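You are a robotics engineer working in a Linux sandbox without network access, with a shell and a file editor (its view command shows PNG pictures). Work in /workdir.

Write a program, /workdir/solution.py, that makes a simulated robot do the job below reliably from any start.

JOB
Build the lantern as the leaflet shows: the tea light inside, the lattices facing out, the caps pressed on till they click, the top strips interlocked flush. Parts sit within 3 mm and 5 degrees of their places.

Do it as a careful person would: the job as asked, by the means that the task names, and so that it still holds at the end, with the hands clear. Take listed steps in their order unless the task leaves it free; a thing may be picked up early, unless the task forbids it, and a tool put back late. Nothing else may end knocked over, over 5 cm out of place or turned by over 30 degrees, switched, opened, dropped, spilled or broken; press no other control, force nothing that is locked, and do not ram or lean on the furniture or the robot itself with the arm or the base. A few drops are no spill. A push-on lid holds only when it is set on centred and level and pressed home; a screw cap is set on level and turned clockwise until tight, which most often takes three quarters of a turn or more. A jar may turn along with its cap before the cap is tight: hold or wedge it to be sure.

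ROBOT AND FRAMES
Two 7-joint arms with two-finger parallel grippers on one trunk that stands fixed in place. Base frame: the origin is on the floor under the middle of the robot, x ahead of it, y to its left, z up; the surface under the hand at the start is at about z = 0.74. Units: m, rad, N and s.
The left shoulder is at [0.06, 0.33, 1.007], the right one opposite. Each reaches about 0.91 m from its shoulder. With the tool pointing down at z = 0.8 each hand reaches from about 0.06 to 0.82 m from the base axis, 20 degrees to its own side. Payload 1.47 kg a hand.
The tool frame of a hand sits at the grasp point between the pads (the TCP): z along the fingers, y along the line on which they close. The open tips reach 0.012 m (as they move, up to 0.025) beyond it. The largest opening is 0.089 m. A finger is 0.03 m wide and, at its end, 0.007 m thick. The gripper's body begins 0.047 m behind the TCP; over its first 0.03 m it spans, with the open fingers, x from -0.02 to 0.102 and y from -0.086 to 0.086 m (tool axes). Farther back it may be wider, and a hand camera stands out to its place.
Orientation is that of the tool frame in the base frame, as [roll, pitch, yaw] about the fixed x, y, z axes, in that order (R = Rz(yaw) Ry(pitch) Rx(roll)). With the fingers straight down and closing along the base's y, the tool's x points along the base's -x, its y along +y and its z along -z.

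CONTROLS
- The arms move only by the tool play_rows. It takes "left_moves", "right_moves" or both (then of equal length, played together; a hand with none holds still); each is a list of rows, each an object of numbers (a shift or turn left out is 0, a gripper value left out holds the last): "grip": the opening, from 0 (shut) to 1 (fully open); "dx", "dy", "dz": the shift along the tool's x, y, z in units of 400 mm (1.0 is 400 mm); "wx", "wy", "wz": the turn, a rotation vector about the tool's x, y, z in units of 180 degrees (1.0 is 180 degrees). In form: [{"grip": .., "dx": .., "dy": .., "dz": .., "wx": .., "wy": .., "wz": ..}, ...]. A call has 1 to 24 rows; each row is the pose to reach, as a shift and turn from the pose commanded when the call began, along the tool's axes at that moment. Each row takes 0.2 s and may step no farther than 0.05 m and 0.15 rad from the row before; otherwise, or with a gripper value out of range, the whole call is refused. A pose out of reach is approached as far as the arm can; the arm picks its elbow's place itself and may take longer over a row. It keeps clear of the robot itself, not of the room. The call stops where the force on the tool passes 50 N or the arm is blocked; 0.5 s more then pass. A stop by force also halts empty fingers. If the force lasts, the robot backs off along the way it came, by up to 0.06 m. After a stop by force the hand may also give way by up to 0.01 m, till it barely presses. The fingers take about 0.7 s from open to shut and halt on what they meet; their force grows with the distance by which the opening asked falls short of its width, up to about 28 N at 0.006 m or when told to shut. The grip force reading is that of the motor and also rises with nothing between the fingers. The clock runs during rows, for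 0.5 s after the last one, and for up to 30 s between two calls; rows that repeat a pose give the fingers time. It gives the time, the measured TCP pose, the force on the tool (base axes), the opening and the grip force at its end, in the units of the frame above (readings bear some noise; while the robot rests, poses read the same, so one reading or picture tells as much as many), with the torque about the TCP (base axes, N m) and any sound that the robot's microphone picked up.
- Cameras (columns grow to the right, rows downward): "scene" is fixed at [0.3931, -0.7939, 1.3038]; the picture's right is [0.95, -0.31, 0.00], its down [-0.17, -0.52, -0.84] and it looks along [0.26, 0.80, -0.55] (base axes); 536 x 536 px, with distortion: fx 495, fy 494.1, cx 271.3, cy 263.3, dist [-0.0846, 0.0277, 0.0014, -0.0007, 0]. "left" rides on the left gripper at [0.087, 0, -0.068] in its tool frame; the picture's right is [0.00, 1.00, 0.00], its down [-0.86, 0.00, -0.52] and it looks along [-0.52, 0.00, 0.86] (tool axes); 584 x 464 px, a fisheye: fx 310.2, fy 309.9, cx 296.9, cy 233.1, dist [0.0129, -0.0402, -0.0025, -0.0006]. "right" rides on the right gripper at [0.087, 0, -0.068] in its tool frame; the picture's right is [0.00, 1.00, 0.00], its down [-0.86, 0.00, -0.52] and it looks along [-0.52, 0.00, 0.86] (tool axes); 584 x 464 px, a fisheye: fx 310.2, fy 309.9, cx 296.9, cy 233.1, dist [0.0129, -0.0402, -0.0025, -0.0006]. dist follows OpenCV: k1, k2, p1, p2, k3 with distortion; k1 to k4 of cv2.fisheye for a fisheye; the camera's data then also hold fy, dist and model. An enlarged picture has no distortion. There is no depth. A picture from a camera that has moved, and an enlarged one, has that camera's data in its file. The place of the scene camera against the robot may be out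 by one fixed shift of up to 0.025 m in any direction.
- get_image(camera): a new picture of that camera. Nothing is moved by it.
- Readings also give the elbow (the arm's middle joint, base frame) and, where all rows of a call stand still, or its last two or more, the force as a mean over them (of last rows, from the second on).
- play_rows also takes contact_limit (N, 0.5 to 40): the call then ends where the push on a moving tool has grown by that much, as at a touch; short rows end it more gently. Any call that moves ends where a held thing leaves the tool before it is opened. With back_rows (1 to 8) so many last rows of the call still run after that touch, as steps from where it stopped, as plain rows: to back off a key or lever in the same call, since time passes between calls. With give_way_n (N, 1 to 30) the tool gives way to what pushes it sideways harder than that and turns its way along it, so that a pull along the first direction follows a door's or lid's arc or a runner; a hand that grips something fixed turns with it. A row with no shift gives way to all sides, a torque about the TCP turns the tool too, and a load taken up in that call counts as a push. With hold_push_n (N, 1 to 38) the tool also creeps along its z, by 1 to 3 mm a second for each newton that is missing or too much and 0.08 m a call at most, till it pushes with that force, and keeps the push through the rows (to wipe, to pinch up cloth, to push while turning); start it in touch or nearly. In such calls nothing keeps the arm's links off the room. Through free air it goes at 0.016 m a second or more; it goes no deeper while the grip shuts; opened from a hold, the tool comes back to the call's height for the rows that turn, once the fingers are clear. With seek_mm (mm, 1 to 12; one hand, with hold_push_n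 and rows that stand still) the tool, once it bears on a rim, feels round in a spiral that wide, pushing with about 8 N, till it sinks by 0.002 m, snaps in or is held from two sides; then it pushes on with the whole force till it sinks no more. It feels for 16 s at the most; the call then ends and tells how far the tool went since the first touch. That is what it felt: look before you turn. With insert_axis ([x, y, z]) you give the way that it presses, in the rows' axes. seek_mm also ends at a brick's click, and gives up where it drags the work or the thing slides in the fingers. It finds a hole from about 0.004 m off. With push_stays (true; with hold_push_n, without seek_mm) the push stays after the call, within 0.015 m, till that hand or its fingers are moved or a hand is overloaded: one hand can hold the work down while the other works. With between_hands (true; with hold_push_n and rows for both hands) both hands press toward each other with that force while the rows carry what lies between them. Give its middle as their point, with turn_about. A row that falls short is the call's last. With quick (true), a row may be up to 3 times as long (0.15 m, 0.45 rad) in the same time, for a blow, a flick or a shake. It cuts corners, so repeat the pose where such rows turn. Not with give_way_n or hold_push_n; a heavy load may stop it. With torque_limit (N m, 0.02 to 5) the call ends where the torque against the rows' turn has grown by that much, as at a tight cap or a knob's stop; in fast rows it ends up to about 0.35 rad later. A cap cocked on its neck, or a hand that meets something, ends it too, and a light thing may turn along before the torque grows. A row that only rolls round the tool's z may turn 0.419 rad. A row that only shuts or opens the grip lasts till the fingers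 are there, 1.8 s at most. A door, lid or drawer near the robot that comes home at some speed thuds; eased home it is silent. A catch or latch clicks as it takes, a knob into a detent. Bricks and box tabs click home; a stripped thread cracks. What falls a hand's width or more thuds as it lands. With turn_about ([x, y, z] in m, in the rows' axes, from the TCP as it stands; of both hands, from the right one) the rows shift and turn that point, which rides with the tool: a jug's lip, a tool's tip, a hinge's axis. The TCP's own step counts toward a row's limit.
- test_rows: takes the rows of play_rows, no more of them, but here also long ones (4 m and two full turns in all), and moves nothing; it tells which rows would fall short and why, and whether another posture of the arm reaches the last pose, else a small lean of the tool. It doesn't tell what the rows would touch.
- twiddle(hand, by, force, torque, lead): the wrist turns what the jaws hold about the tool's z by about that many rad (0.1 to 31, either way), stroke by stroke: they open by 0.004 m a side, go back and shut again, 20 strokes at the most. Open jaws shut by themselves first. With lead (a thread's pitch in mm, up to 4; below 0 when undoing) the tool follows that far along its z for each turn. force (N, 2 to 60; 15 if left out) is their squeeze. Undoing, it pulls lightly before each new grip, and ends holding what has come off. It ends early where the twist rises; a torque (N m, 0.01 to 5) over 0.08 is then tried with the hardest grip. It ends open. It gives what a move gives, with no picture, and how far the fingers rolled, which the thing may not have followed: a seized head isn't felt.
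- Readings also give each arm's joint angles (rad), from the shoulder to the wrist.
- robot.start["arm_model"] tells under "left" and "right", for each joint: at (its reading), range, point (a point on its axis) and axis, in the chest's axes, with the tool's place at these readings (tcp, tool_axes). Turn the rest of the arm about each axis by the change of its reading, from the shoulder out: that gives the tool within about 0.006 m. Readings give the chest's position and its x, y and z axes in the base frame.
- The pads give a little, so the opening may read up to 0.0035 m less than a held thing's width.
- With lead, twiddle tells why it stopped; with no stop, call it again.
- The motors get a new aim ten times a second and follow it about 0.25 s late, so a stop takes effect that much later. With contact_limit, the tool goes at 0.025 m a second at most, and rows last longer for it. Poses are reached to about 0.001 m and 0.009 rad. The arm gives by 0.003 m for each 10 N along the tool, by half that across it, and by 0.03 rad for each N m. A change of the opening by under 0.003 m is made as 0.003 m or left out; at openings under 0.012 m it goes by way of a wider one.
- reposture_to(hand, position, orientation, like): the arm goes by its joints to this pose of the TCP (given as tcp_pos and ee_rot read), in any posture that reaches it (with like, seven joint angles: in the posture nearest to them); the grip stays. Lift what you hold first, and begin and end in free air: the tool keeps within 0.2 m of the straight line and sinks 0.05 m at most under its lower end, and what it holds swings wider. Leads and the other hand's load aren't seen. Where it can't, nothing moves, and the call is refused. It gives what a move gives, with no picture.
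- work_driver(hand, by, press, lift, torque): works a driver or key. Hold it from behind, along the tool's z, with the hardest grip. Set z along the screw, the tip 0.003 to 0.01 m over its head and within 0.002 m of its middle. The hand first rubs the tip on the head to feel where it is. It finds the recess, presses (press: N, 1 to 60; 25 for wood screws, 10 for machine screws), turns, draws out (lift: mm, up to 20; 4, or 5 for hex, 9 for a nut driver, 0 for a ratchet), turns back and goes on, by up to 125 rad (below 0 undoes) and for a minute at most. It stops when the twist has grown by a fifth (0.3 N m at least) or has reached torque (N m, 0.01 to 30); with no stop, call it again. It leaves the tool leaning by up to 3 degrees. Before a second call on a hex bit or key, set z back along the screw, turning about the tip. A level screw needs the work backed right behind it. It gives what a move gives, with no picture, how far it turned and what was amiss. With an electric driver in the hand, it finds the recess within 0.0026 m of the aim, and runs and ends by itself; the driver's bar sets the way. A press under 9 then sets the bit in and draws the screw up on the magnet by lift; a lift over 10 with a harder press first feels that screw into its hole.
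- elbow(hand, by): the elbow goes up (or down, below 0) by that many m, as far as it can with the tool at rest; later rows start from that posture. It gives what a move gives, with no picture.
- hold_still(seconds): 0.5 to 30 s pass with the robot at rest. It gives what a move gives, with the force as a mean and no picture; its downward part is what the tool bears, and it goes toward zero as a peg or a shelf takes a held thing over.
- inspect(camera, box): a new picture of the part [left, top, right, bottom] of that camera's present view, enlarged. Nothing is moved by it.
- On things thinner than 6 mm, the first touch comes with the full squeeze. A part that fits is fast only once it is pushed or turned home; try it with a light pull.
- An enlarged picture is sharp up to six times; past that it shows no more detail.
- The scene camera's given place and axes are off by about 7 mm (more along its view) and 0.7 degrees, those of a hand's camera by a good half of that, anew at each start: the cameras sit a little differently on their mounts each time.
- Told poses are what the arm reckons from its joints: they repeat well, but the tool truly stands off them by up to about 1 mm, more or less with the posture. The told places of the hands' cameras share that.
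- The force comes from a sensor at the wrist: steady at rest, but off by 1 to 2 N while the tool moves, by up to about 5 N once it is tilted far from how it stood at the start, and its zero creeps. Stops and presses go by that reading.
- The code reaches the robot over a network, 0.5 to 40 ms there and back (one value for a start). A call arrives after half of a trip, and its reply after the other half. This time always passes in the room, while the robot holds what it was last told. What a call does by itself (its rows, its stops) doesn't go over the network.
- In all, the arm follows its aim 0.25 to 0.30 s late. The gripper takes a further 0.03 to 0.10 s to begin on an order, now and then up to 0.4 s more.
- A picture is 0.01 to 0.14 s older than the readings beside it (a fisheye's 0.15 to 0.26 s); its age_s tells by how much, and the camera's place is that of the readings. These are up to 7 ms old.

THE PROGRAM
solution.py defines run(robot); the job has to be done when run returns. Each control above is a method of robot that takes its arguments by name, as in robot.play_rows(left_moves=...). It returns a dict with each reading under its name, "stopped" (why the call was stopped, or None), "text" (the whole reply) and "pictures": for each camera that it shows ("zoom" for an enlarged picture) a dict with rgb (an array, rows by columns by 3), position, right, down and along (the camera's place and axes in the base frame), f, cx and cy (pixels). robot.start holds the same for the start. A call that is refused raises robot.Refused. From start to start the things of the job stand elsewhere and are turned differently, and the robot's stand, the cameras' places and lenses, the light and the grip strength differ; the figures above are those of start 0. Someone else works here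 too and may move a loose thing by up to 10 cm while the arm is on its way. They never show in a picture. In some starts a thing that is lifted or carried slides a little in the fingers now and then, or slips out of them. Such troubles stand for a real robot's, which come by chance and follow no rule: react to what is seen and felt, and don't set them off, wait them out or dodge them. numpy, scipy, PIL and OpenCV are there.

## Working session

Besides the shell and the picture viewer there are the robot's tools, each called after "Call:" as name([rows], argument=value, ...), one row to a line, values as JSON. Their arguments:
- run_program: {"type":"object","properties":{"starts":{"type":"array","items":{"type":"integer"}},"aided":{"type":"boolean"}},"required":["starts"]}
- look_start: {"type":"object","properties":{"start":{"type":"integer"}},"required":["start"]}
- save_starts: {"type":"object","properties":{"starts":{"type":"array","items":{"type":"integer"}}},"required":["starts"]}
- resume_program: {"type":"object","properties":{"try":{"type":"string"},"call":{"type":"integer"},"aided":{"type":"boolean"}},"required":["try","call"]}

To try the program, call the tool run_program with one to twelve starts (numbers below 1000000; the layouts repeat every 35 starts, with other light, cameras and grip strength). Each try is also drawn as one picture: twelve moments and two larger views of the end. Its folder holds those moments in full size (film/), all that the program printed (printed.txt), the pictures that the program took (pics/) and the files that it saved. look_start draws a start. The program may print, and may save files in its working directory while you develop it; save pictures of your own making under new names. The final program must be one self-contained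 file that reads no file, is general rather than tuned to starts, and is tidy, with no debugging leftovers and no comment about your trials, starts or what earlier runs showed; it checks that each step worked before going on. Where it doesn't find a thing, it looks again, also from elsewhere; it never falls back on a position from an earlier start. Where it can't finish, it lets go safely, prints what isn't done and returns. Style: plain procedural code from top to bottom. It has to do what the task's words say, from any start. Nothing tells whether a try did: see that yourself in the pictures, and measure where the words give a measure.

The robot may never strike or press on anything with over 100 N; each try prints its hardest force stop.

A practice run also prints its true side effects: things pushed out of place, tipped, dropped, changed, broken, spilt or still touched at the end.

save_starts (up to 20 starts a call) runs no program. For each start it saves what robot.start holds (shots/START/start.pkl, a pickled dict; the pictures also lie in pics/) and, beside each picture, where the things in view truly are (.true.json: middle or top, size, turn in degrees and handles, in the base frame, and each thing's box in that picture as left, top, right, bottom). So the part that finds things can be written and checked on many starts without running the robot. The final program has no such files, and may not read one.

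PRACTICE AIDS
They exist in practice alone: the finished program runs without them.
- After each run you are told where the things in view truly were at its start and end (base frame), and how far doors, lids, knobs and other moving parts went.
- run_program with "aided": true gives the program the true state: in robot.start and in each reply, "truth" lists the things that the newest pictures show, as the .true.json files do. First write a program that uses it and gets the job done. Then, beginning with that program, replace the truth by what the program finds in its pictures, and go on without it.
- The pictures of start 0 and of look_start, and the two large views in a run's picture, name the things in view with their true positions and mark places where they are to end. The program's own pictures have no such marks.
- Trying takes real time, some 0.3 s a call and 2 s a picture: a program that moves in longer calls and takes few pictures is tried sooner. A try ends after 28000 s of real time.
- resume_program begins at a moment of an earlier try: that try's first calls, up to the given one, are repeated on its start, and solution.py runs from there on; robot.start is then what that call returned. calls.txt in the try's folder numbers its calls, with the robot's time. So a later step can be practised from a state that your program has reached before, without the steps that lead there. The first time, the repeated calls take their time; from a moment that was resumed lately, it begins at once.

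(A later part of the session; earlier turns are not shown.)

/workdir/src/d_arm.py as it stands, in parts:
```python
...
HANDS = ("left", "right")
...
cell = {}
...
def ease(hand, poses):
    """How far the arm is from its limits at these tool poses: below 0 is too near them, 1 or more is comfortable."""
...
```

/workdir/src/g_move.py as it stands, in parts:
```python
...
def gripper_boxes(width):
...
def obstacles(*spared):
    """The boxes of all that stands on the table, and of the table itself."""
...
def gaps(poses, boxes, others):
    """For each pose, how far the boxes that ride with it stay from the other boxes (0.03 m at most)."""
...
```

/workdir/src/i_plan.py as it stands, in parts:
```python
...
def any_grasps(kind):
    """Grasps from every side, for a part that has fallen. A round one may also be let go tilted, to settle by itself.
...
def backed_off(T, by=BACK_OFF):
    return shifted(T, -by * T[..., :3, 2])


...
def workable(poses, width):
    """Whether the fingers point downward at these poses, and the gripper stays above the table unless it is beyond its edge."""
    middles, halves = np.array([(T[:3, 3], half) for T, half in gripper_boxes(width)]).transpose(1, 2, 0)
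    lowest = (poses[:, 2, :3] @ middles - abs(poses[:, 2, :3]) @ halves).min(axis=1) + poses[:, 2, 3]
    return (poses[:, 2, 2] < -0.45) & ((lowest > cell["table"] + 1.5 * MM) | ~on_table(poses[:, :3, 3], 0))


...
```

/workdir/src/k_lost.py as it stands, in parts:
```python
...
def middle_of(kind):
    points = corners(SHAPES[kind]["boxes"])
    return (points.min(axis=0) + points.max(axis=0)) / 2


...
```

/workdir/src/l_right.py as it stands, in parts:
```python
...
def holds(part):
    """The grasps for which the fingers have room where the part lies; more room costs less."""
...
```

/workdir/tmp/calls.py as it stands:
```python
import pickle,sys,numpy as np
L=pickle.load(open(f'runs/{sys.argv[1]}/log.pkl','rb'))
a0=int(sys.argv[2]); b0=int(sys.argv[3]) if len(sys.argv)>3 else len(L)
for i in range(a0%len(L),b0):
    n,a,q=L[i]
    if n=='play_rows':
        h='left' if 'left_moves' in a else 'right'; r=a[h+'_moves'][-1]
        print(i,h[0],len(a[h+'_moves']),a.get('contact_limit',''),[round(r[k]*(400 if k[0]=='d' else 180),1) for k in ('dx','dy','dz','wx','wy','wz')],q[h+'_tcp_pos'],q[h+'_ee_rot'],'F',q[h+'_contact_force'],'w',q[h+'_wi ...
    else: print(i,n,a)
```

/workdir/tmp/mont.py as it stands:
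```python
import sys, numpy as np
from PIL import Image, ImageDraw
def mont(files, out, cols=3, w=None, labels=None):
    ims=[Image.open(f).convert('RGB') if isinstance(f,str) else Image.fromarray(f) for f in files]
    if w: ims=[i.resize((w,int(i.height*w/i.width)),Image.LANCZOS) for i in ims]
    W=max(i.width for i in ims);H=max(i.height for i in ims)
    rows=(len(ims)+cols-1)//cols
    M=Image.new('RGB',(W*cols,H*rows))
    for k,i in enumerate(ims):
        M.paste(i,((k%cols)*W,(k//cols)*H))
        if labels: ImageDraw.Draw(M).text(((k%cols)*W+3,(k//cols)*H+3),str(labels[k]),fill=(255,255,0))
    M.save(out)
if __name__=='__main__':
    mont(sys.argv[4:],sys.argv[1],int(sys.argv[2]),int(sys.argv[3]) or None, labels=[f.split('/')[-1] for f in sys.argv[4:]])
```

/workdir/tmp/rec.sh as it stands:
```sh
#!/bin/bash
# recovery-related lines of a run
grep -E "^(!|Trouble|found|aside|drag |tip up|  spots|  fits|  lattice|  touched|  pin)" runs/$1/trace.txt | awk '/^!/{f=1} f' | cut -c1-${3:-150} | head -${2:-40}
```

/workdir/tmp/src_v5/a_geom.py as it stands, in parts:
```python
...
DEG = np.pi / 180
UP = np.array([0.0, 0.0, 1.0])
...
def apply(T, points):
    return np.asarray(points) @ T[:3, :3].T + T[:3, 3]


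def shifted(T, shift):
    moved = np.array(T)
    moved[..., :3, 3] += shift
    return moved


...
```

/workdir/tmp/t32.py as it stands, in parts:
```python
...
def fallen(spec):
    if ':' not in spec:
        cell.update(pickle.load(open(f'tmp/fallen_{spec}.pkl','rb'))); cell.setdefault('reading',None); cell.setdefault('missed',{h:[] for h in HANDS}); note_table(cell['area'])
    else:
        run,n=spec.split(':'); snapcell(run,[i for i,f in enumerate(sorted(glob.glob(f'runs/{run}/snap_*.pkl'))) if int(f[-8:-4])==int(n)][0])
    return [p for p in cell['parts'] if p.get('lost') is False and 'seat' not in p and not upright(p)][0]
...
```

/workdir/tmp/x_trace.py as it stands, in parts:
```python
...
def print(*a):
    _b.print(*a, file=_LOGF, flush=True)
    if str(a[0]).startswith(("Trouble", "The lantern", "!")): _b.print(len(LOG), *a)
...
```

Call:
run_program(starts=[142,143,144,145,147,154,155,160,177,178,179,180])

```text
start 142: the program ran to its end; ended at 2285 s after 967 calls; force stops 0; side effects: none; picture: runs/034_start142/film.png
truly, at the start (base frame, m): 
truly, at the end (base frame, m): lantern base middle [0.458, 0.176, 0.751], turned -89.0 degrees; battery tea light middle [0.459, 0.175, 0.776], turned -79.0 degrees; grooved post middle [0.402, 0.23, 0.83], turned -89.0 degrees; lattice panel middle [0.458, 0.231, 0.824], turned -179.0 degrees; notched strip middle [0.48, 0.176, 0.901], turned 91.0 degrees; grooved post middle [0.513, 0.232, 0.83], turned -179.0 degrees; notched strip middle [0.438, 0.175, 0.901], turned 91.0 degrees; grooved post middle [0.515, 0.122, 0.83], turned 91.0 degrees; lattice panel middle [0.46, 0.121, 0.824], turned 1.0 degrees; notched strip middle [0.459, 0.196, 0.901], turned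 1.0 degrees; grooved post middle [0.405, 0.12, 0.83], turned 1.0 degrees; lattice panel middle [0.403, 0.174, 0.824], turned -89.0 degrees; notched strip middle [0.46, 0.154, 0.901], turned -179.0 degrees; lantern top frame middle [0.459, 0.176, 0.894], turned 1.0 degrees; cherry cap middle [0.405, 0.12, 0.911], turned 122.0 degrees; cherry cap middle [0.402, 0.23, 0.911], turned 44.0 degrees
62 ! dropped post 11 26 [0.56 0.08 1.05]
62 Trouble: the post is not in the fingers
312 ! dropped panel 4 21 [0.53 0.36 1.03]
312 Trouble: the panel is not in the fingers
413 Trouble: the fingers met something over the frame
415 Trouble: the frame is not where it was
466 Trouble: the frame is not in the fingers
636 ! dropped lower strip 4 25 [ 0.81 -0.26  0.99]
636 Trouble: the lower strip is not in the fingers
710 Trouble: the lower strip is not where it was
790 Trouble: the lower strip is not where it was
961 The lantern is built.

start 143: the program ran to its end; ended at 1465 s after 677 calls; force stops 2, the hardest at 56 N; side effects: none; picture: runs/034_start143/film.png
truly, at the start (base frame, m): 
truly, at the end (base frame, m): lantern base middle [0.55, 0.041, 0.751], turned 93.0 degrees; battery tea light middle [0.55, 0.041, 0.776], turned -131.0 degrees; grooved post middle [0.601, 0.099, 0.83], turned -177.0 degrees; lattice panel middle [0.605, 0.044, 0.824], turned 94.0 degrees; notched strip middle [0.571, 0.042, 0.901], turned -87.0 degrees; grooved post middle [0.498, -0.017, 0.83], turned 2.0 degrees; lattice panel middle [0.554, -0.014, 0.824], turned 4.0 degrees; notched strip middle [0.529, 0.04, 0.901], turned -87.0 degrees; grooved post middle [0.608, -0.011, 0.83], turned 93.0 degrees; lattice panel middle [0.546, 0.096, 0.824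], turned -176.0 degrees; notched strip middle [0.549, 0.062, 0.901], turned 4.0 degrees; grooved post middle [0.492, 0.093, 0.83], turned -87.0 degrees; lattice panel middle [0.495, 0.037, 0.824], turned -87.0 degrees; notched strip middle [0.551, 0.02, 0.901], turned -176.0 degrees; lantern top frame middle [0.55, 0.041, 0.894], turned 94.0 degrees; cherry cap middle [0.601, 0.099, 0.911], turned -105.0 degrees
104 ! dropped post 5 18 [ 0.49 -0.07  0.92]
104 Trouble: the post is not in the fingers
230 Trouble: play_rows was refused: row 1 steps farther than a row can; nothing moved
525 ! dropped lower strip 23 33 [0.54 0.05 0.98]
525 Trouble: the lower strip is not in the fingers
675 The lantern is built.

start 144: the program ran to its end; ended at 1897 s after 825 calls; force stops 0; side effects: none; picture: runs/034_start144/film.png
truly, at the start (base frame, m): 
truly, at the end (base frame, m): lantern base middle [0.527, 0.114, 0.751], turned 67.0 degrees; battery tea light middle [0.527, 0.114, 0.776], turned 125.0 degrees; grooved post middle [0.455, 0.085, 0.83], turned -23.0 degrees; lattice panel middle [0.549, 0.165, 0.824], turned 157.0 degrees; notched strip middle [0.535, 0.134, 0.901], turned 157.0 degrees; grooved post middle [0.557, 0.042, 0.83], turned 67.0 degrees; lattice panel middle [0.507, 0.063, 0.824], turned -22.0 degrees; notched strip middle [0.519, 0.096, 0.901], turned -23.0 degrees; grooved post middle [0.599, 0.144, 0.83], turned 158.0 degrees; lattice panel middle [0.476, 0.136, 0.824], turned -113.0 degrees; notched strip middle [0.508, 0.123, 0.901], turned 67.0 degrees; grooved post middle [0.497, 0.186, 0.83], turned -113.0 degrees; lattice panel middle [0.578, 0.093, 0.824], turned -113.0 degrees; notched strip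 middle [0.547, 0.107, 0.901], turned -113.0 degrees; lantern top frame middle [0.527, 0.115, 0.894], turned 67.0 degrees; cherry cap middle [0.599, 0.144, 0.911], turned -162.0 degrees
123 ! dropped post 9 28 [0.53 0.02 1.04]
123 Trouble: the post is not in the fingers
298 ! dropped panel 4 19 [0.69 0.3  1.06]
298 Trouble: the panel is not in the fingers
445 Trouble: the panel is not in the fingers
688 ! dropped lower strip 4 21 [ 0.46 -0.09  0.99]
688 Trouble: the lower strip is not in the fingers
824 The lantern is built.

start 145: the program ran to its end; ended at 2709 s after 965 calls; force stops 0; side effects: none; picture: runs/034_start145/film.png
truly, at the start (base frame, m): 
truly, at the end (base frame, m): 
178 ! dropped panel 5 20 [0.63 0.23 1.06]
178 Trouble: the panel is not in the fingers
392 ! dropped frame 5 28 [0.7  0.08 1.  ]
392 Trouble: the frame is not in the fingers
463 ! dropped cap 3 18 [ 0.76 -0.13  0.94]
463 Trouble: the cap is not in the fingers
563 Trouble: the cap is not where it was
626 Trouble: the cap is not where it was
760 Trouble: the cap is not where it was
809 Trouble: the cap is not where it was
870 Trouble: the cap is not where it was
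918 Trouble: the cap is not where it was
964 Trouble: the cap is not where it was
964 The lantern is not finished: gave up on fit next

start 147: the program ran to its end; ended at 1558 s after 713 calls; force stops 0; side effects: none; picture: runs/034_start147/film.png
truly, at the start (base frame, m): 
truly, at the end (base frame, m): lantern base middle [0.519, 0.107, 0.751], turned -103.0 degrees; battery tea light middle [0.518, 0.108, 0.776], turned 61.0 degrees; grooved post middle [0.584, 0.149, 0.83], turned 168.0 degrees; lattice panel middle [0.573, 0.096, 0.824], turned -102.0 degrees; notched strip middle [0.523, 0.128, 0.901], turned 167.0 degrees; grooved post middle [0.561, 0.042, 0.83], turned 77.0 degrees; lattice panel middle [0.531, 0.161, 0.824], turned 167.0 degrees; notched strip middle [0.514, 0.087, 0.901], turned 167.0 degrees; grooved post middle [0.453, 0.066, 0.83], turned -13.0 degrees; lattice panel middle [0.465, 0.119, 0.824], turned -103.0 degrees; notched strip middle [0.539, 0.103, 0.901], turned -103.0 degrees; grooved post middle [0.477, 0.173, 0.83], turned -102.0 degrees; lattice panel middle [0.507, 0.054, 0.824], turned -13.0 degrees; notched strip middle [0.498, 0.112, 0.901], turned -103.0 degrees; lantern top frame middle [0.518, 0.107, 0.894], turned -103.0 degrees; cherry cap middle [0.477, 0.173, 0.911], turned 18.0 degrees
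134 ! dropped post 5 16 [0.56 0.   1.06]
134 Trouble: the post is not in the fingers
355 ! dropped panel 4 38 [0.53 0.32 1.05]
355 Trouble: the panel is not in the fingers
560 ! dropped lower strip 3 22 [ 0.43 -0.23  0.98]
560 Trouble: the lower strip is not in the fingers
712 The lantern is built.

start 154: the program ran to its end; ended at 1707 s after 748 calls; force stops 0; side effects: none; picture: runs/034_start154/film.png
truly, at the start (base frame, m): 
truly, at the end (base frame, m): lantern base middle [0.543, 0.116, 0.751], turned -83.0 degrees; battery tea light middle [0.543, 0.117, 0.776], turned -111.0 degrees; grooved post middle [0.591, 0.177, 0.83], turned -173.0 degrees; lattice panel middle [0.537, 0.17, 0.824], turned -173.0 degrees; notched strip middle [0.523, 0.113, 0.901], turned -83.0 degrees; grooved post middle [0.604, 0.068, 0.83], turned 98.0 degrees; lattice panel middle [0.55, 0.061, 0.824], turned 7.0 degrees; notched strip middle [0.564, 0.119, 0.901], turned 97.0 degrees; grooved post middle [0.495, 0.055, 0.83], turned 7.0 degrees; lattice panel middle [0.488, 0.109, 0.824], turned -83.0 degrees; notched strip middle [0.546, 0.095, 0.901], turned -173.0 degrees; grooved post middle [0.482, 0.164, 0.83], turned -83.0 degrees; lattice panel middle [0.598, 0.122, 0.824], turned 97.0 degrees; notched strip middle [0.541, 0.137, 0.901], turned 7.0 degrees; lantern top frame middle [0.543, 0.116, 0.894], turned 7.0 degrees; cherry cap middle [0.495, 0.055, 0.912], turned 171.0 degrees
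113 ! dropped post 4 10 [0.6  0.07 0.92]
113 Trouble: the post is not in the fingers
296 ! dropped panel 3 21 [0.61 0.27 1.03]
296 Trouble: the panel is not in the fingers
580 ! dropped lower strip 6 21 [ 0.46 -0.14  0.98]
580 Trouble: the lower strip is not in the fingers
747 The lantern is built.

start 155: the program ran to its end; ended at 1964 s after 764 calls; force stops 1, the hardest at 50 N; side effects: none; picture: runs/034_start155/film.png
truly, at the start (base frame, m): 
truly, at the end (base frame, m): lantern base middle [0.53, 0.082, 0.751], turned 113.0 degrees; battery tea light middle [0.529, 0.082, 0.776], turned -67.0 degrees; grooved post middle [0.559, 0.154, 0.83], turned -157.0 degrees; lattice panel middle [0.581, 0.103, 0.824], turned 113.0 degrees; notched strip middle [0.549, 0.09, 0.901], turned 113.0 degrees; grooved post middle [0.5, 0.01, 0.83], turned 22.0 degrees; lattice panel middle [0.552, 0.031, 0.824], turned 23.0 degrees; notched strip middle [0.511, 0.074, 0.901], turned 113.0 degrees; grooved post middle [0.602, 0.052, 0.83], turned 114.0 degrees; lattice panel middle [0.509, 0.133, 0.824], turned -157.0 degrees; notched strip middle [0.538, 0.063, 0.901], turned -157.0 degrees; grooved post middle [0.458, 0.111, 0.83], turned -67.0 degrees; lattice panel middle [0.479, 0.06, 0.824], turned -67.0 degrees; notched strip middle [0.522, 0.101, 0.901], turned -157.0 degrees; lantern top frame middle [0.53, 0.082, 0.894], turned -157.0 degrees; cherry cap middle [0.458, 0.111, 0.911], turned -131.0 degrees
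131 ! dropped post 6 15 [0.51 0.1  0.95]
131 Trouble: the post is not in the fingers
305 ! dropped panel 6 32 [0.46 0.26 1.06]
305 Trouble: the panel is not in the fingers
639 ! dropped lower strip 5 23 [ 0.37 -0.15  0.99]
639 Trouble: the lower strip is not in the fingers
763 The lantern is built.

start 160: the program did not end by itself; ended at 913 s after 366 calls; force stops 0; side effects: none; picture: runs/034_start160/film.png
truly, at the start (base frame, m): 
truly, at the end (base frame, m): 
63 Trouble: the light is not where it was
121 ! dropped light 10 32 [0.44 0.25 0.88]
121 Trouble: the light is not in the fingers
303 Trouble: the panel is not in the fingers

start 177: the program ran to its end; ended at 1583 s after 742 calls; force stops 0; side effects: none; picture: runs/034_start177/film.png
truly, at the start (base frame, m): 
truly, at the end (base frame, m): lantern base middle [0.459, 0.178, 0.751], turned -88.0 degrees; battery tea light middle [0.459, 0.178, 0.776], turned 33.0 degrees; grooved post middle [0.403, 0.231, 0.83], turned -88.0 degrees; lattice panel middle [0.458, 0.233, 0.824], turned -178.0 degrees; notched strip middle [0.46, 0.156, 0.901], turned -178.0 degrees; grooved post middle [0.513, 0.234, 0.83], turned -178.0 degrees; lattice panel middle [0.514, 0.179, 0.824], turned 91.0 degrees; notched strip middle [0.459, 0.199, 0.901], turned -179.0 degrees; grooved post middle [0.405, 0.121, 0.83], turned 2.0 degrees; lattice panel middle [0.461, 0.123, 0.824], turned 2.0 degrees; notched strip middle [0.439, 0.177, 0.901], turned 92.0 degrees; grooved post middle [0.516, 0.124, 0.83], turned 93.0 degrees; lattice panel middle [0.404, 0.176, 0.824], turned -88.0 degrees; notched strip middle [0.481, 0.178, 0.901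], turned 92.0 degrees; lantern top frame middle [0.459, 0.178, 0.894], turned -88.0 degrees; cherry cap middle [0.405, 0.121, 0.911], turned 123.0 degrees
39 Trouble: the light is not where it was
90 Trouble: play_rows was refused: row 1 steps farther than a row can; nothing moved
269 ! dropped panel 5 21 [0.52 0.35 1.03]
269 Trouble: the panel is not in the fingers
593 ! dropped upper strip 6 16 [0.46 0.02 0.96]
593 Trouble: the upper strip is not in the fingers
735 The lantern is built.

start 178: the program did not end by itself; ended at 486 s after 230 calls; force stops 0; side effects: none; picture: runs/034_start178/film.png
truly, at the start (base frame, m): 
truly, at the end (base frame, m): 
164 ! dropped panel 9 21 [0.55 0.16 1.03]
164 Trouble: the panel is not in the fingers

start 179: the program ran to its end; ended at 1690 s after 772 calls; force stops 0; side effects: none; picture: runs/034_start179/film.png
truly, at the start (base frame, m): 
truly, at the end (base frame, m): lantern base middle [0.517, 0.116, 0.751], turned 67.0 degrees; battery tea light middle [0.517, 0.116, 0.776], turned 130.0 degrees; grooved post middle [0.546, 0.044, 0.83], turned 68.0 degrees; lattice panel middle [0.568, 0.095, 0.824], turned 67.0 degrees; notched strip middle [0.525, 0.136, 0.901], turned 157.0 degrees; grooved post middle [0.445, 0.086, 0.83], turned -23.0 degrees; lattice panel middle [0.539, 0.166, 0.824], turned 157.0 degrees; notched strip middle [0.509, 0.097, 0.901], turned -23.0 degrees; grooved post middle [0.589, 0.145, 0.83], turned 157.0 degrees; lattice panel middle [0.466, 0.138, 0.824], turned -113.0 degrees; notched strip middle [0.498, 0.125, 0.901], turned -113.0 degrees; grooved post middle [0.488, 0.188, 0.83], turned -113.0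 degrees; lattice panel middle [0.496, 0.065, 0.824], turned -23.0 degrees; notched strip middle [0.537, 0.108, 0.901], turned -113.0 degrees; lantern top frame middle [0.517, 0.116, 0.894], turned 157.0 degrees; cherry cap middle [0.589, 0.145, 0.911], turned 167.0 degrees
106 ! dropped post 5 15 [0.61 0.08 0.92]
106 Trouble: the post is not in the fingers
171 Trouble: the left hand does not get there
369 ! dropped panel 14 27 [0.55 0.23 1.06]
369 Trouble: the panel is not in the fingers
630 ! dropped lower strip 6 21 [ 0.47 -0.05  0.99]
630 Trouble: the lower strip is not in the fingers
767 The lantern is built.

start 180: the program ran to its end; ended at 1415 s after 607 calls; force stops 0; side effects: none; picture: runs/034_start180/film.png
truly, at the start (base frame, m): 
truly, at the end (base frame, m): lantern base middle [0.554, 0.073, 0.751], turned -105.0 degrees; battery tea light middle [0.554, 0.074, 0.776], turned -161.0 degrees; grooved post middle [0.622, 0.111, 0.83], turned 165.0 degrees; lattice panel middle [0.608, 0.058, 0.824], turned 75.0 degrees; notched strip middle [0.534, 0.078, 0.901], turned 75.0 degrees; grooved post middle [0.487, 0.033, 0.83], turned -15.0 degrees; lattice panel middle [0.569, 0.125, 0.824], turned 165.0 degrees; notched strip middle [0.575, 0.067, 0.901], turned 75.0 degrees; grooved post middle [0.594, 0.005, 0.829], turned 75.0 degrees; lattice panel middle [0.541, 0.019, 0.824], turned -15.0 degrees; notched strip middle [0.56, 0.093, 0.901], turned 165.0 degrees; grooved post middle [0.516, 0.14, 0.83], turned -105.0 degrees; lattice panel middle [0.501, 0.086, 0.824], turned -105.0 degrees; notched strip middle [0.549, 0.052, 0.901], turned 165.0 degrees; lantern top frame middle [0.555, 0.072, 0.894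], turned 165.0 degrees; cherry cap middle [0.594, 0.005, 0.911], turned -118.0 degrees
173 ! dropped panel 15 20 [0.54 0.02 1.05]
173 Trouble: the panel is not in the fingers
315 ! dropped frame 7 21 [0.62 0.31 0.96]
315 Trouble: the frame is not in the fingers
406 ! dropped cap 6 30 [ 0.52 -0.12  0.99]
406 Trouble: the cap is not in the fingers
606 The lantern is built.
```

```bash
cd /workdir; for r in 160 178; do echo == $r; tail -5 runs/034_start$r/printed.txt | cut -c1-200; tail -8 runs/034_start$r/trace.txt | cut -c1-170; tail -3 runs/034_start$r/calls.txt | cut -c1-200; ls runs/034_start$r | grep -v -E "^(ov_|snap)"; done; echo; bash tmp/rec.sh 034_start145 90 140 | tail -62
```

```text
== 160
63 Trouble: the light is not where it was
121 ! dropped light 10 32 [0.44 0.25 0.88]
121 Trouble: the light is not in the fingers
303 Trouble: the panel is not in the fingers
    #48 panel m=0.57 [ 0.  0.  0. -0. -0. -0.]
  filling -0.24 43
  fits [ 0.28  0.26  0.17  0.09  0.05  0.05  0.05 -0.07] 0.42
    #49 panel m=0.42 [ 0. -0.  0. -0. -0.  0.]
    #50 panel m=0.42 [ 0. -0.  0. -0. -0.  0.]
    #51 panel m=0.42 [ 0. -0.  0. -0. -0.  0.]
    #52 panel m=0.42 [ 0. -0.  0. -0. -0.  0.]
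  filling -0.21 43
364 911.7 s inspect
365 913.1 s play_rows
366 913.3 s inspect
calls.txt
film
film.png
pics
printed.txt
solution.py
trace.txt
== 178
164 ! dropped panel 9 21 [0.55 0.16 1.03]
164 Trouble: the panel is not in the fingers
    #33 panel m=0.41 [ 0.  0. -0. -0.  0.  0.]
  filling 0.3 6
  fits [0.89 0.89 0.89 0.87 0.87 0.87 0.87 0.87] 0.89
    #34 panel m=0.89 [-0.  0.  0.  0.  0. -0.]
    #35 panel m=0.89 [-0.  0.  0.  0.  0. -0.]
    #36 panel m=0.89 [-0.  0.  0.  0.  0. -0.]
    #37 panel m=0.89 [-0.  0.  0.  0.  0. -0.]
  unwind left [-1.29 -0.34  0.4   1.92  0.13  1.55 -0.21] 1.0
228 484.6 s play_rows
229 486.2 s play_rows
230 486.2 s inspect
calls.txt
film
film.png
pics
printed.txt
solution.py
trace.txt

drag panel left 26 [0.664, 0.381] [0.004, 0.201, 0.0] -1.0
  fits [1.05 1.05 1.05 1.05 1.05 1.05 1.05 1.05] 1.05
  lattice 0 0 381 780 0.60611284
found panel 1.05 [0.685, 0.4747, 0.7433] [ 0. -1.  0.] False
drag panel left 14 [0.685, 0.475] [0.003, 0.107, 0.0] -1.0
  fits [1.05 1.05 1.05 1.05 1.05 1.05 1.05 1.05] 1.05
  lattice 0 0 412 780 0.60611284
found panel 1.05 [0.6882, 0.5819, 0.7433] [ 0. -1.  0.] False
! dropped frame 5 28 [0.7  0.08 1.  ]
Trouble: the frame is not in the fingers
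  spots [[0.751, 0.075, 0.756], [0.865, 0.052, 0.813], [0.932, 0.291, 0.919]] [90.23  9.91  9.74]
  fits [1.04 1.04 1.04 1.04 1.04 1.04 1.04 1.04] 1.04
found frame 1.04 [0.7635, 0.0755, 0.7473] [-0. -0.  1.] False
! dropped cap 3 18 [ 0.76 -0.13  0.94]
Trouble: the cap is not in the fingers
  spots [[0.459, -0.564, 0.936], [0.817, -0.04, 0.749], [0.811, -0.642, 0.934]] [5.23 3.13 2.06]
  fits [1.01 1.01 1.01 1.01 1.01 1.   1.   0.94] 1.01
found cap 1.01 [0.8218, -0.0421, 0.7501] [-0.85 -0.52 -0.  ] False
drag cap right 11 [0.822, -0.042] [-0.082, 0.052, 0.0] -0.8253356149096781
Trouble: the cap is not where it was
  spots [[0.818, -0.039, 0.749], [0.471, -0.586, 0.934], [0.47, -0.531, 0.936]] [4.67 3.72 2.74]
  fits [0.98 0.91 0.9  0.88 0.88 0.85 0.85 0.82] 0.98
found cap 0.98 [0.8212, -0.0411, 0.7502] [ 0.42 -0.91 -0.  ] False
drag cap right 11 [0.821, -0.041] [-0.081, 0.051, 0.0] -0.8253356149096781
  fits [1.01 1.01 1.01 1.01 1.   1.   0.99 0.99] 1.01
found cap 1.01 [0.8211, -0.0404, 0.7496] [ 0.68  0.73 -0.  ] False
drag cap right 11 [0.821, -0.04] [-0.081, 0.07, 0.0] -0.8253356149096781
Trouble: the cap is not where it was
  spots [[0.817, -0.04, 0.748], [0.944, 0.042, 0.942], [0.468, -0.591, 0.945]] [4.35 2.51 1.28]
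  fits [1.01 1.   1.   0.98 0.96 0.96 0.94 0.92] 1.01
found cap 1.01 [0.8223, -0.0422, 0.7498] [ 0.11 -0.99 -0.  ] False
drag cap right 11 [0.822, -0.042] [-0.082, 0.072, 0.0] -0.8253356149096781
  fits [0.11 0.11 0.11 0.11 0.11 0.11 0.11 0.11] 0.11
  spots [[0.82, -0.029, 0.746], [0.465, -0.577, 0.943], [0.906, 0.268, 0.857]] [2.47 2.04 1.59]
  fits [0.95 0.94 0.94 0.94 0.94 0.93 0.92 0.9 ] 0.95
found cap 0.95 [0.8249, -0.0305, 0.75] [ 0.17 -0.99 -0.  ] False
drag cap right 4 [0.825, -0.03] [-0.024, 0.0, 0.0] -0.825335614909678
  fits [1.04 1.04 1.04 1.04 1.04 1.04 1.04 1.01] 1.04
found cap 1.04 [0.8268, -0.0283, 0.7496] [ 0.68  0.73 -0.  ] False
drag cap right 8 [0.827, -0.028] [-0.056, 0.004, 0.0] -0.825335614909678
Trouble: the cap is not where it was
  spots [[0.465, -0.59, 0.941], [0.832, -0.028, 0.754], [0.82, -0.027, 0.749]] [2.71 2.44 1.47]
  fits [1.05 0.94 0.9  0.89 0.86 0.79 0.79 0.78] 1.05
found cap 1.05 [0.8258, -0.0283, 0.7501] [ 0.84  0.54 -0.  ] False
drag cap right 8 [0.826, -0.028] [-0.056, 0.008, 0.0] -0.825335614909678
Trouble: the cap is not where it was
  spots [[0.811, -0.643, 0.936], [0.82, -0.027, 0.749], [0.94, 0.054, 0.935]] [2.06 1.46 0.96]
  fits [0.05 0.05 0.05 0.05 0.05 0.04 0.04 0.  ] 0.05
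  fits [1.03 0.93 0.93 0.93 0.92 0.91 0.91 0.91] 1.03
found cap 1.03 [0.8271, -0.0269, 0.7502] [ 0.34  0.94 -0.  ] False
drag cap right 8 [0.827, -0.027] [-0.056, 0.0, 0.0] -0.825335614909678
Trouble: the cap is not where it was
  spots [[0.469, -0.571, 0.94], [0.82, -0.027, 0.746], [0.832, -0.03, 0.755]] [2.75 2.67 1.7 ]
  fits [1.03 1.03 1.03 1.02 1.02 1.02 1.02 1.01] 1.03
found cap 1.03 [0.8259, -0.0285, 0.7495] [-0.72  0.7  -0.  ] False
drag cap right 8 [0.826, -0.029] [-0.056, 0.004, 0.0] -0.825335614909678
Trouble: the cap is not where it was
  spots [[0.471, -0.564, 0.937], [0.82, -0.026, 0.748], [0.832, -0.026, 0.755]] [4.31 2.78 2.21]
  fits [1.03 1.03 1.02 1.01 0.99 0.99 0.99 0.94] 1.03
found cap 1.03 [0.8252, -0.0281, 0.7495] [ 1. -0. -0.] False
drag cap right 4 [0.825, -0.028] [-0.024, 0.0, 0.0] -0.825335614909678
Trouble: the cap is not where it was
```

```bash
cd /workdir && free -m; cat /sys/fs/cgroup/memory.max /sys/fs/cgroup/memory.events /sys/fs/cgroup/memory.peak 2>/dev/null; python3 -c "
from PIL import Image; import glob
print({Image.open(f).size for f in glob.glob('runs/034_start178/pics/*.png')})"; ps aux --sort=-rss | head -5 | cut -c1-200; bash tmp/rec.sh 034_start178 30; bash tmp/rec.sh 034_start160 40;  grep -E "^== call" runs/034_start178/trace.txt | tail -2
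```

```text
               total        used        free      shared  buff/cache   available
Mem:            3984         393        2887          13         963        3590
Swap:              0           0           0
{(536, 536), (584, 464), (584, 584)}
USER       PID %CPU %MEM    VSZ   RSS TTY      STAT START   TIME COMMAND
root         1  0.7  0.3  67468 14728 ?        S<Ll Dec27   4:38 /process_api --firecracker-init --addr 0.0.0.0:2024 --max-ws-buffer-size 32768 --block-local-connections --log-vsock-port 5002 --contro
agent    18671  0.0  0.1   7112  4208 ?        R    09:42   0:00 ps aux --sort=-rss
agent      445  0.0  0.0   6096  3596 ?        Ss   Dec27   0:01 bash /dev/fd/3
! dropped panel 9 21 [0.55 0.16 1.03]
Trouble: the panel is not in the fingers
  spots [[0.557, 0.128, 0.817], [0.469, -0.708, 0.919], [0.862, -0.112, 0.938]] [76.3   7.3   6.49]
  fits [0.41 0.3  0.28 0.25 0.25 0.25 0.24 0.23] 0.41
  fits [0.89 0.89 0.89 0.87 0.87 0.87 0.87 0.87] 0.89
! dropped light 10 32 [0.44 0.25 0.88]
Trouble: the light is not in the fingers
  spots [[0.68, 0.255, 0.762], [0.428, -0.674, 0.907], [0.496, -0.693, 0.918]] [16.76  6.73  3.41]
  fits [1.04 1.03 1.03 1.03 1.03 1.03 1.03 1.03] 1.04
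found light 1.04 [0.6788, 0.2625, 0.7589] [ 0.8  -0.59  0.  ] False
aside light left 0.62 [0.68 0.24] [ 0.64 -0.07] [0. 0. 1.]
  fits [1.05 1.05 1.05 1.05 1.05 1.05 1.05 1.05] 1.05
found light 1.05 [0.6318, -0.0713, 0.7596] [0. 0. 1.] False
Trouble: the panel is not in the fingers
  spots [[0.605, 0.342, 0.763], [0.896, 0.197, 0.938], [0.814, 0.125, 0.807]] [8.25 6.81 6.02]
  fits [0.57 0.56 0.53 0.51 0.51 0.47 0.45 0.44] 0.57
  fits [ 0.28  0.26  0.17  0.09  0.05  0.05  0.05 -0.07] 0.42
== call 154 step t=286 wall=372
== call 164 step t=306 wall=390
```

```bash
cd /workdir && for x in 143:230 177:90; do r=${x%:*}; n=${x#*:}; python3 tmp/calls.py 034_start$r $((n-6)) $((n+3)) | cut -c1-220; grep -B8 "was refused" runs/034_start$r/trace.txt | cut -c1-150; done
```

```text
224 inspect {'camera': 'left', 'box': [144, 107, 429, 391]}
225 l 2  [0.5, -0.4, 10.2, 0.1, -0.1, -0.1] [0.6099, 0.2295, 0.8838] [3.14, -0.002, -1.574] F [0.4, 0.0, 0.4] w 0.02  ['stops so far: 1, the hardest at 56 N']
226 l 7 5 [0.0, 0.0, 30.0, 0.0, 0.0, 0.0] [0.6099, 0.2292, 0.854] [-3.142, -0.002, -1.565] F [0.1, -0.3, 0.5] w 0.02  ['stops so far: 1, the hardest at 56 N']
227 l 1  [0.0, 0.0, 0.0, 0.0, 0.0, 0.0] [0.6101, 0.2293, 0.8537] [-3.138, -0.002, -1.567] F [1.0, -0.1, 0.3] w 0.006  ['stops so far: 1, the hardest at 56 N']
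228 l 5 10 [-0.0, -0.0, -22.0, 0.0, 0.0, 0.0] [0.6105, 0.2294, 0.8762] [-3.14, -0.002, -1.567] F [0.4, 0.2, 0.4] w 0.006  ['stops so far: 1, the hardest at 56 N']
229 l 5  [-0.2, -0.1, -150.0, -0.0, 0.0, 0.0] [0.6095, 0.2292, 0.9796] [3.14, -0.002, -1.563] F [0.1, 0.2, -0.3] w 0.0  ['stops so far: 1, the hardest at 56 N', 'stopped in row 3 (left hand): the held thing left the tool
230 l 4  [-0.5, 0.0, 103.4, 0.1, -0.1, 0.5] [0.6091, 0.2301, 0.8857] [3.137, 0.0, -1.569] F [0.3, -0.7, 3.0] w 0.0  ['stops so far: 2, the hardest at 56 N', 'stopped in row 4 (left hand): the force on the tool passed its
231 l 20  [-370.4, 279.5, -233.0, 0.1, 0.3, -130.0] [0.3304, 0.6002, 1.1209] [-3.14, 0.0, 0.7] F [0.2, -0.2, 0.7] w 0.0  ['stops so far: 2, the hardest at 56 N']
232 r 11  [-99.1, -180.9, 20.3, 13.3, 28.9, -29.9] [0.37, -0.3981, 1.1] [-3.042, -0.541, -0.19] F [-0.2, -0.2, 0.0] w 0.0888  ['stops so far: 2, the hardest at 56 N']
  down 6 -0.8 [-1.3, -1.2, 3.8]
    #32 lantern m=0.89 [ 0.31 -0.01  0.85  0.11  0.09  0.1 ]
    #32 post m=0.98 [ 0.02 -0.54 -1.75 -0.07 -0.19  0.08]
  seat 0.98 [ 0.02 -0.54 -1.75 -0.07 -0.19  0.08]
== call 221 step t=534 wall=893
    #33 panel m=0.86 [ 0.49 -0.69 -0.4   0.08 -0.02 -0.07]
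  width 0.006 [1.0, -0.1, 0.3] 27.2
panel left 3
Trouble: play_rows was refused: row 1 steps farther than a row can; nothing moved
84 inspect {'camera': 'left', 'box': [225, 181, 365, 321]}
85 l 2  [2.8, 1.0, 6.9, 0.3, -0.1, 0.3] [0.6846, 0.2777, 0.8069] [-3.138, -0.002, -0.438] F [0.5, 0.0, -0.7] w 0.052  
86 l 7 5 [0.0, 0.1, 30.0, 0.0, 0.0, 0.0] [0.6847, 0.2777, 0.7773] [-3.138, 0.0, -0.438] F [0.7, 0.1, -0.5] w 0.052  
87 l 1  [0.0, 0.0, 0.0, 0.0, 0.0, 0.0] [0.6846, 0.2777, 0.7773] [-3.138, 0.0, -0.438] F [0.7, 0.2, -0.7] w 0.0371  
88 l 3 10 [-0.0, -0.0, -10.0, 0.0, 0.0, 0.0] [0.6845, 0.2777, 0.7868] [-3.138, 0.0, -0.438] F [0.6, -0.3, -0.7] w 0.0371  
89 l 6  [-25.2, 28.3, -90.1, -0.0, 0.0, -13.3] [0.6842, 0.2779, 0.8752] [-3.138, 0.003, -0.438] F [0.6, -0.3, -1.0] w 0.0  ['stopped in row 4 (left hand): the held thing left the tool; the commanded pose is now the measu
90 l 4  [0.3, 0.8, 91.2, -0.2, 0.2, -0.2] [0.6898, 0.277, 0.8044] [-3.126, -0.021, -0.438] F [-6.0, 0.5, 26.3] w 0.0  
91 l 21  [-456.1, -145.0, -323.0, -0.1, -1.6, -65.2] [0.331, 0.5998, 1.1079] [-3.131, 0.023, 0.703] F [0.4, -0.1, -0.5] w 0.0  
92 r 11  [-99.5, -180.7, 19.8, 13.5, 29.0, -29.9] [0.3703, -0.3976, 1.0992] [-3.049, -0.539, -0.194] F [0.0, -0.2, 0.6] w 0.0887  
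    #2 light m=1.04 [ 0.  0.  0. -0. -0.  0.]
    #3 light m=1.04 [ 0.  0.  0. -0. -0.  0.]
    #4 light m=1.04 [ 0.  0.  0. -0. -0.  0.]
    #5 light m=1.04 [ 0.  0.  0. -0. -0.  0.]
found light 1.04 [0.6826, 0.2795, 0.7595] [ 0. -0.  1.] False
    #6 light m=0.94 [-1.33  2.2   3.19 -0.13  0.02 -0.  ]
  width 0.0371 [0.7, 0.2, -0.7] 27.4
light left 0
Trouble: play_rows was refused: row 1 steps farther than a row can; nothing moved
```

```bash
cd /workdir && grep -n -B3 -A1 "cap is not where" runs/034_start145/trace.txt | head -24 | cut -c1-120; N=$(grep -B1 "cap is not where" runs/034_start145/trace.txt | grep -o "#[0-9]*" | head -1 | tr -d '#'); python3 tmp/mont.py tmp/m.png 4 400 $(for k in -4 -3 -2 -1 0 5 10 14; do printf "runs/034_start145/ov_%03d.jpg " $((N+k)); done)
```

```text
382-== call 560 step t=1439 wall=1914
383-drag cap right 11 [0.822, -0.042] [-0.082, 0.052, 0.0] -0.8253356149096781
384-    #107 cap m=0.00 [ 0.  0.  0.  0. -0. -0.]
385:Trouble: the cap is not where it was
386-== call 563 step t=1460 wall=1936
--
409-== call 624 step t=1655 wall=2130
410-drag cap right 11 [0.821, -0.04] [-0.081, 0.07, 0.0] -0.8253356149096781
411-    #117 cap m=0.00 [-0.84 -1.12  7.83 10.98  3.32  0.  ]
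412:Trouble: the cap is not where it was
413-== call 626 step t=1672 wall=2146
--
459-== call 756 step t=2084 wall=2518
460-drag cap right 8 [0.827, -0.028] [-0.056, 0.004, 0.0] -0.825335614909678
461-    #136 cap m=0.00 [-0.  0.  0. -0.  0. -0.]
462:Trouble: the cap is not where it was
463-== call 760 step t=2107 wall=2536
--
475-found cap 1.05 [0.8258, -0.0283, 0.7501] [ 0.84  0.54 -0.  ] False
476-drag cap right 8 [0.826, -0.028] [-0.056, 0.008, 0.0] -0.825335614909678
477-    #141 cap m=0.00 [ 0.  0.  0.  0.  0. -0.]
478:Trouble: the cap is not where it was
479-== call 809 step t=2253 wall=2680
--
```

View /workdir/tmp/m.png

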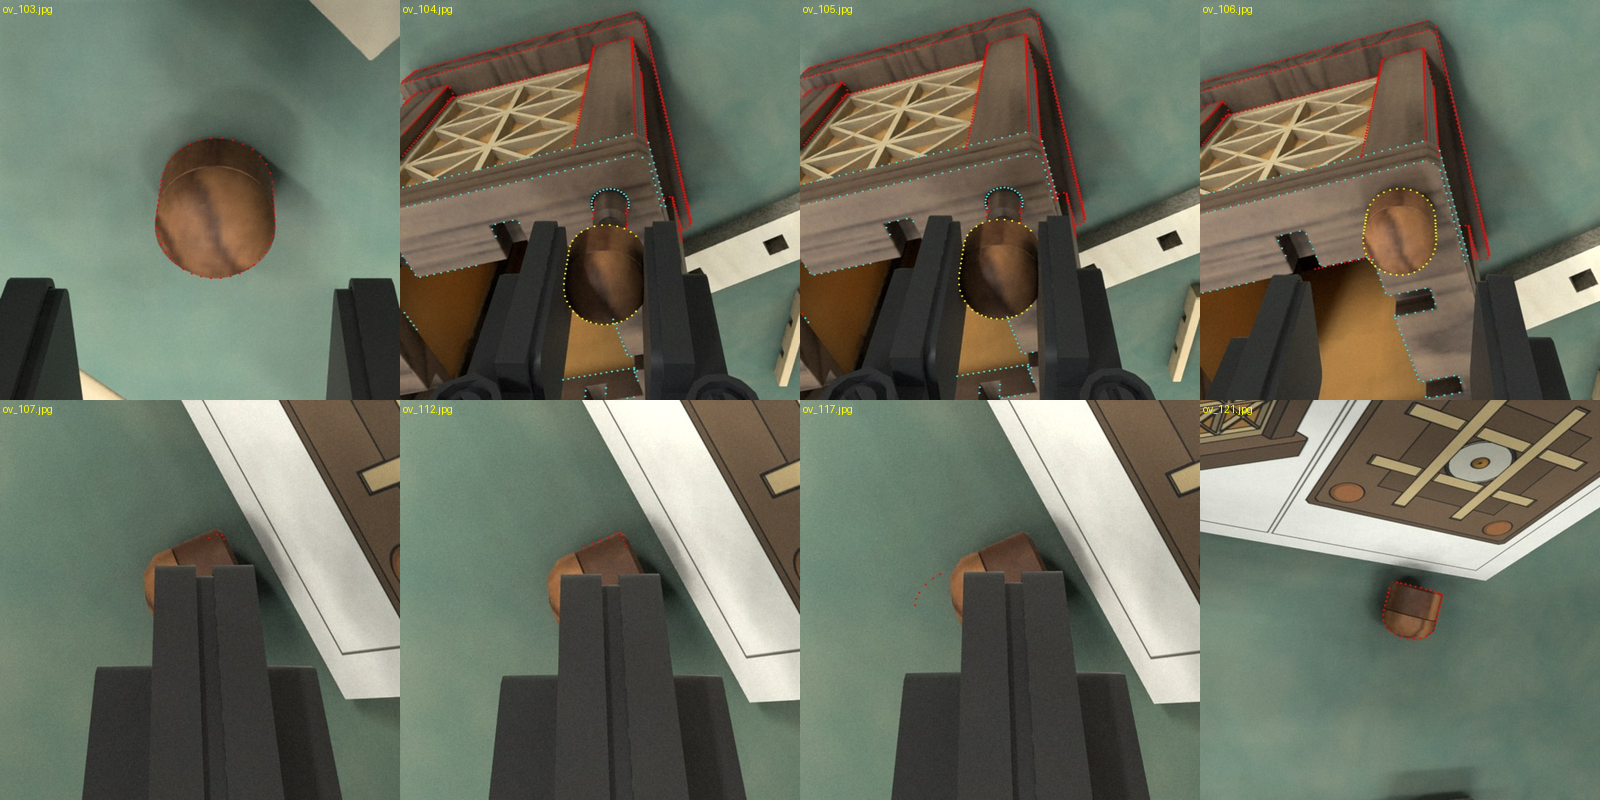

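```bash
cd /workdir && cat > tmp/t41.py <<'EOF'
exec(open('tmp/t32.py').read().split("if __name__")[0])
PART=fallen('032_start145:0' if 0 else sys.argv[1]); kind=PART['kind']; print(PART['pose'][:3,2],apply(PART['pose'],middle_of(kind)))
ch=any_grasps(kind); P=PART['pose']@np.array([g['closing'] for g in ch]); w=workable(P,ch[0]['thickness']); print(len(ch),w.sum())
for hand in HANDS:
    e=np.min([ease(hand,T) for T in (P,backed_off(P),shifted(P,UP*0.01))],axis=0); print(hand,'best ease',e[w].max().round(2),(w&(e>0)).sum())
    k=np.flatnonzero(w&(e>0))
    if len(k): print('  clear',np.sort(gaps(P[k],gripper_boxes(ch[0]['width']),obstacles(PART)[1:]))[::-1][:8]*1000)
print(len(holds(PART)))
for hand in HANDS:
  o=apply(PART['pose'],middle_of(kind))-cell['shoulder'][hand]; print(hand,np.arctan2(o[1],o[0])/DEG,np.linalg.norm(o[:2]))
EOF
python3 tmp/t41.py 034_start145:560
```

```text
[-0.99  0.11 -0.  ] [ 0.82 -0.04  0.75]
51840 540
left best ease 0.04 6
  clear [-3.63 -3.63 -3.63 -5.19 -5.19 -5.19]
right best ease 0.42 30
  clear [-3.63 -3.63 -3.63 -5.15 -5.15 -5.15 -7.12 -7.12]
12
left -26.03161556478159 0.8478170824850177
right 20.703808741768743 0.8144013573086737
```

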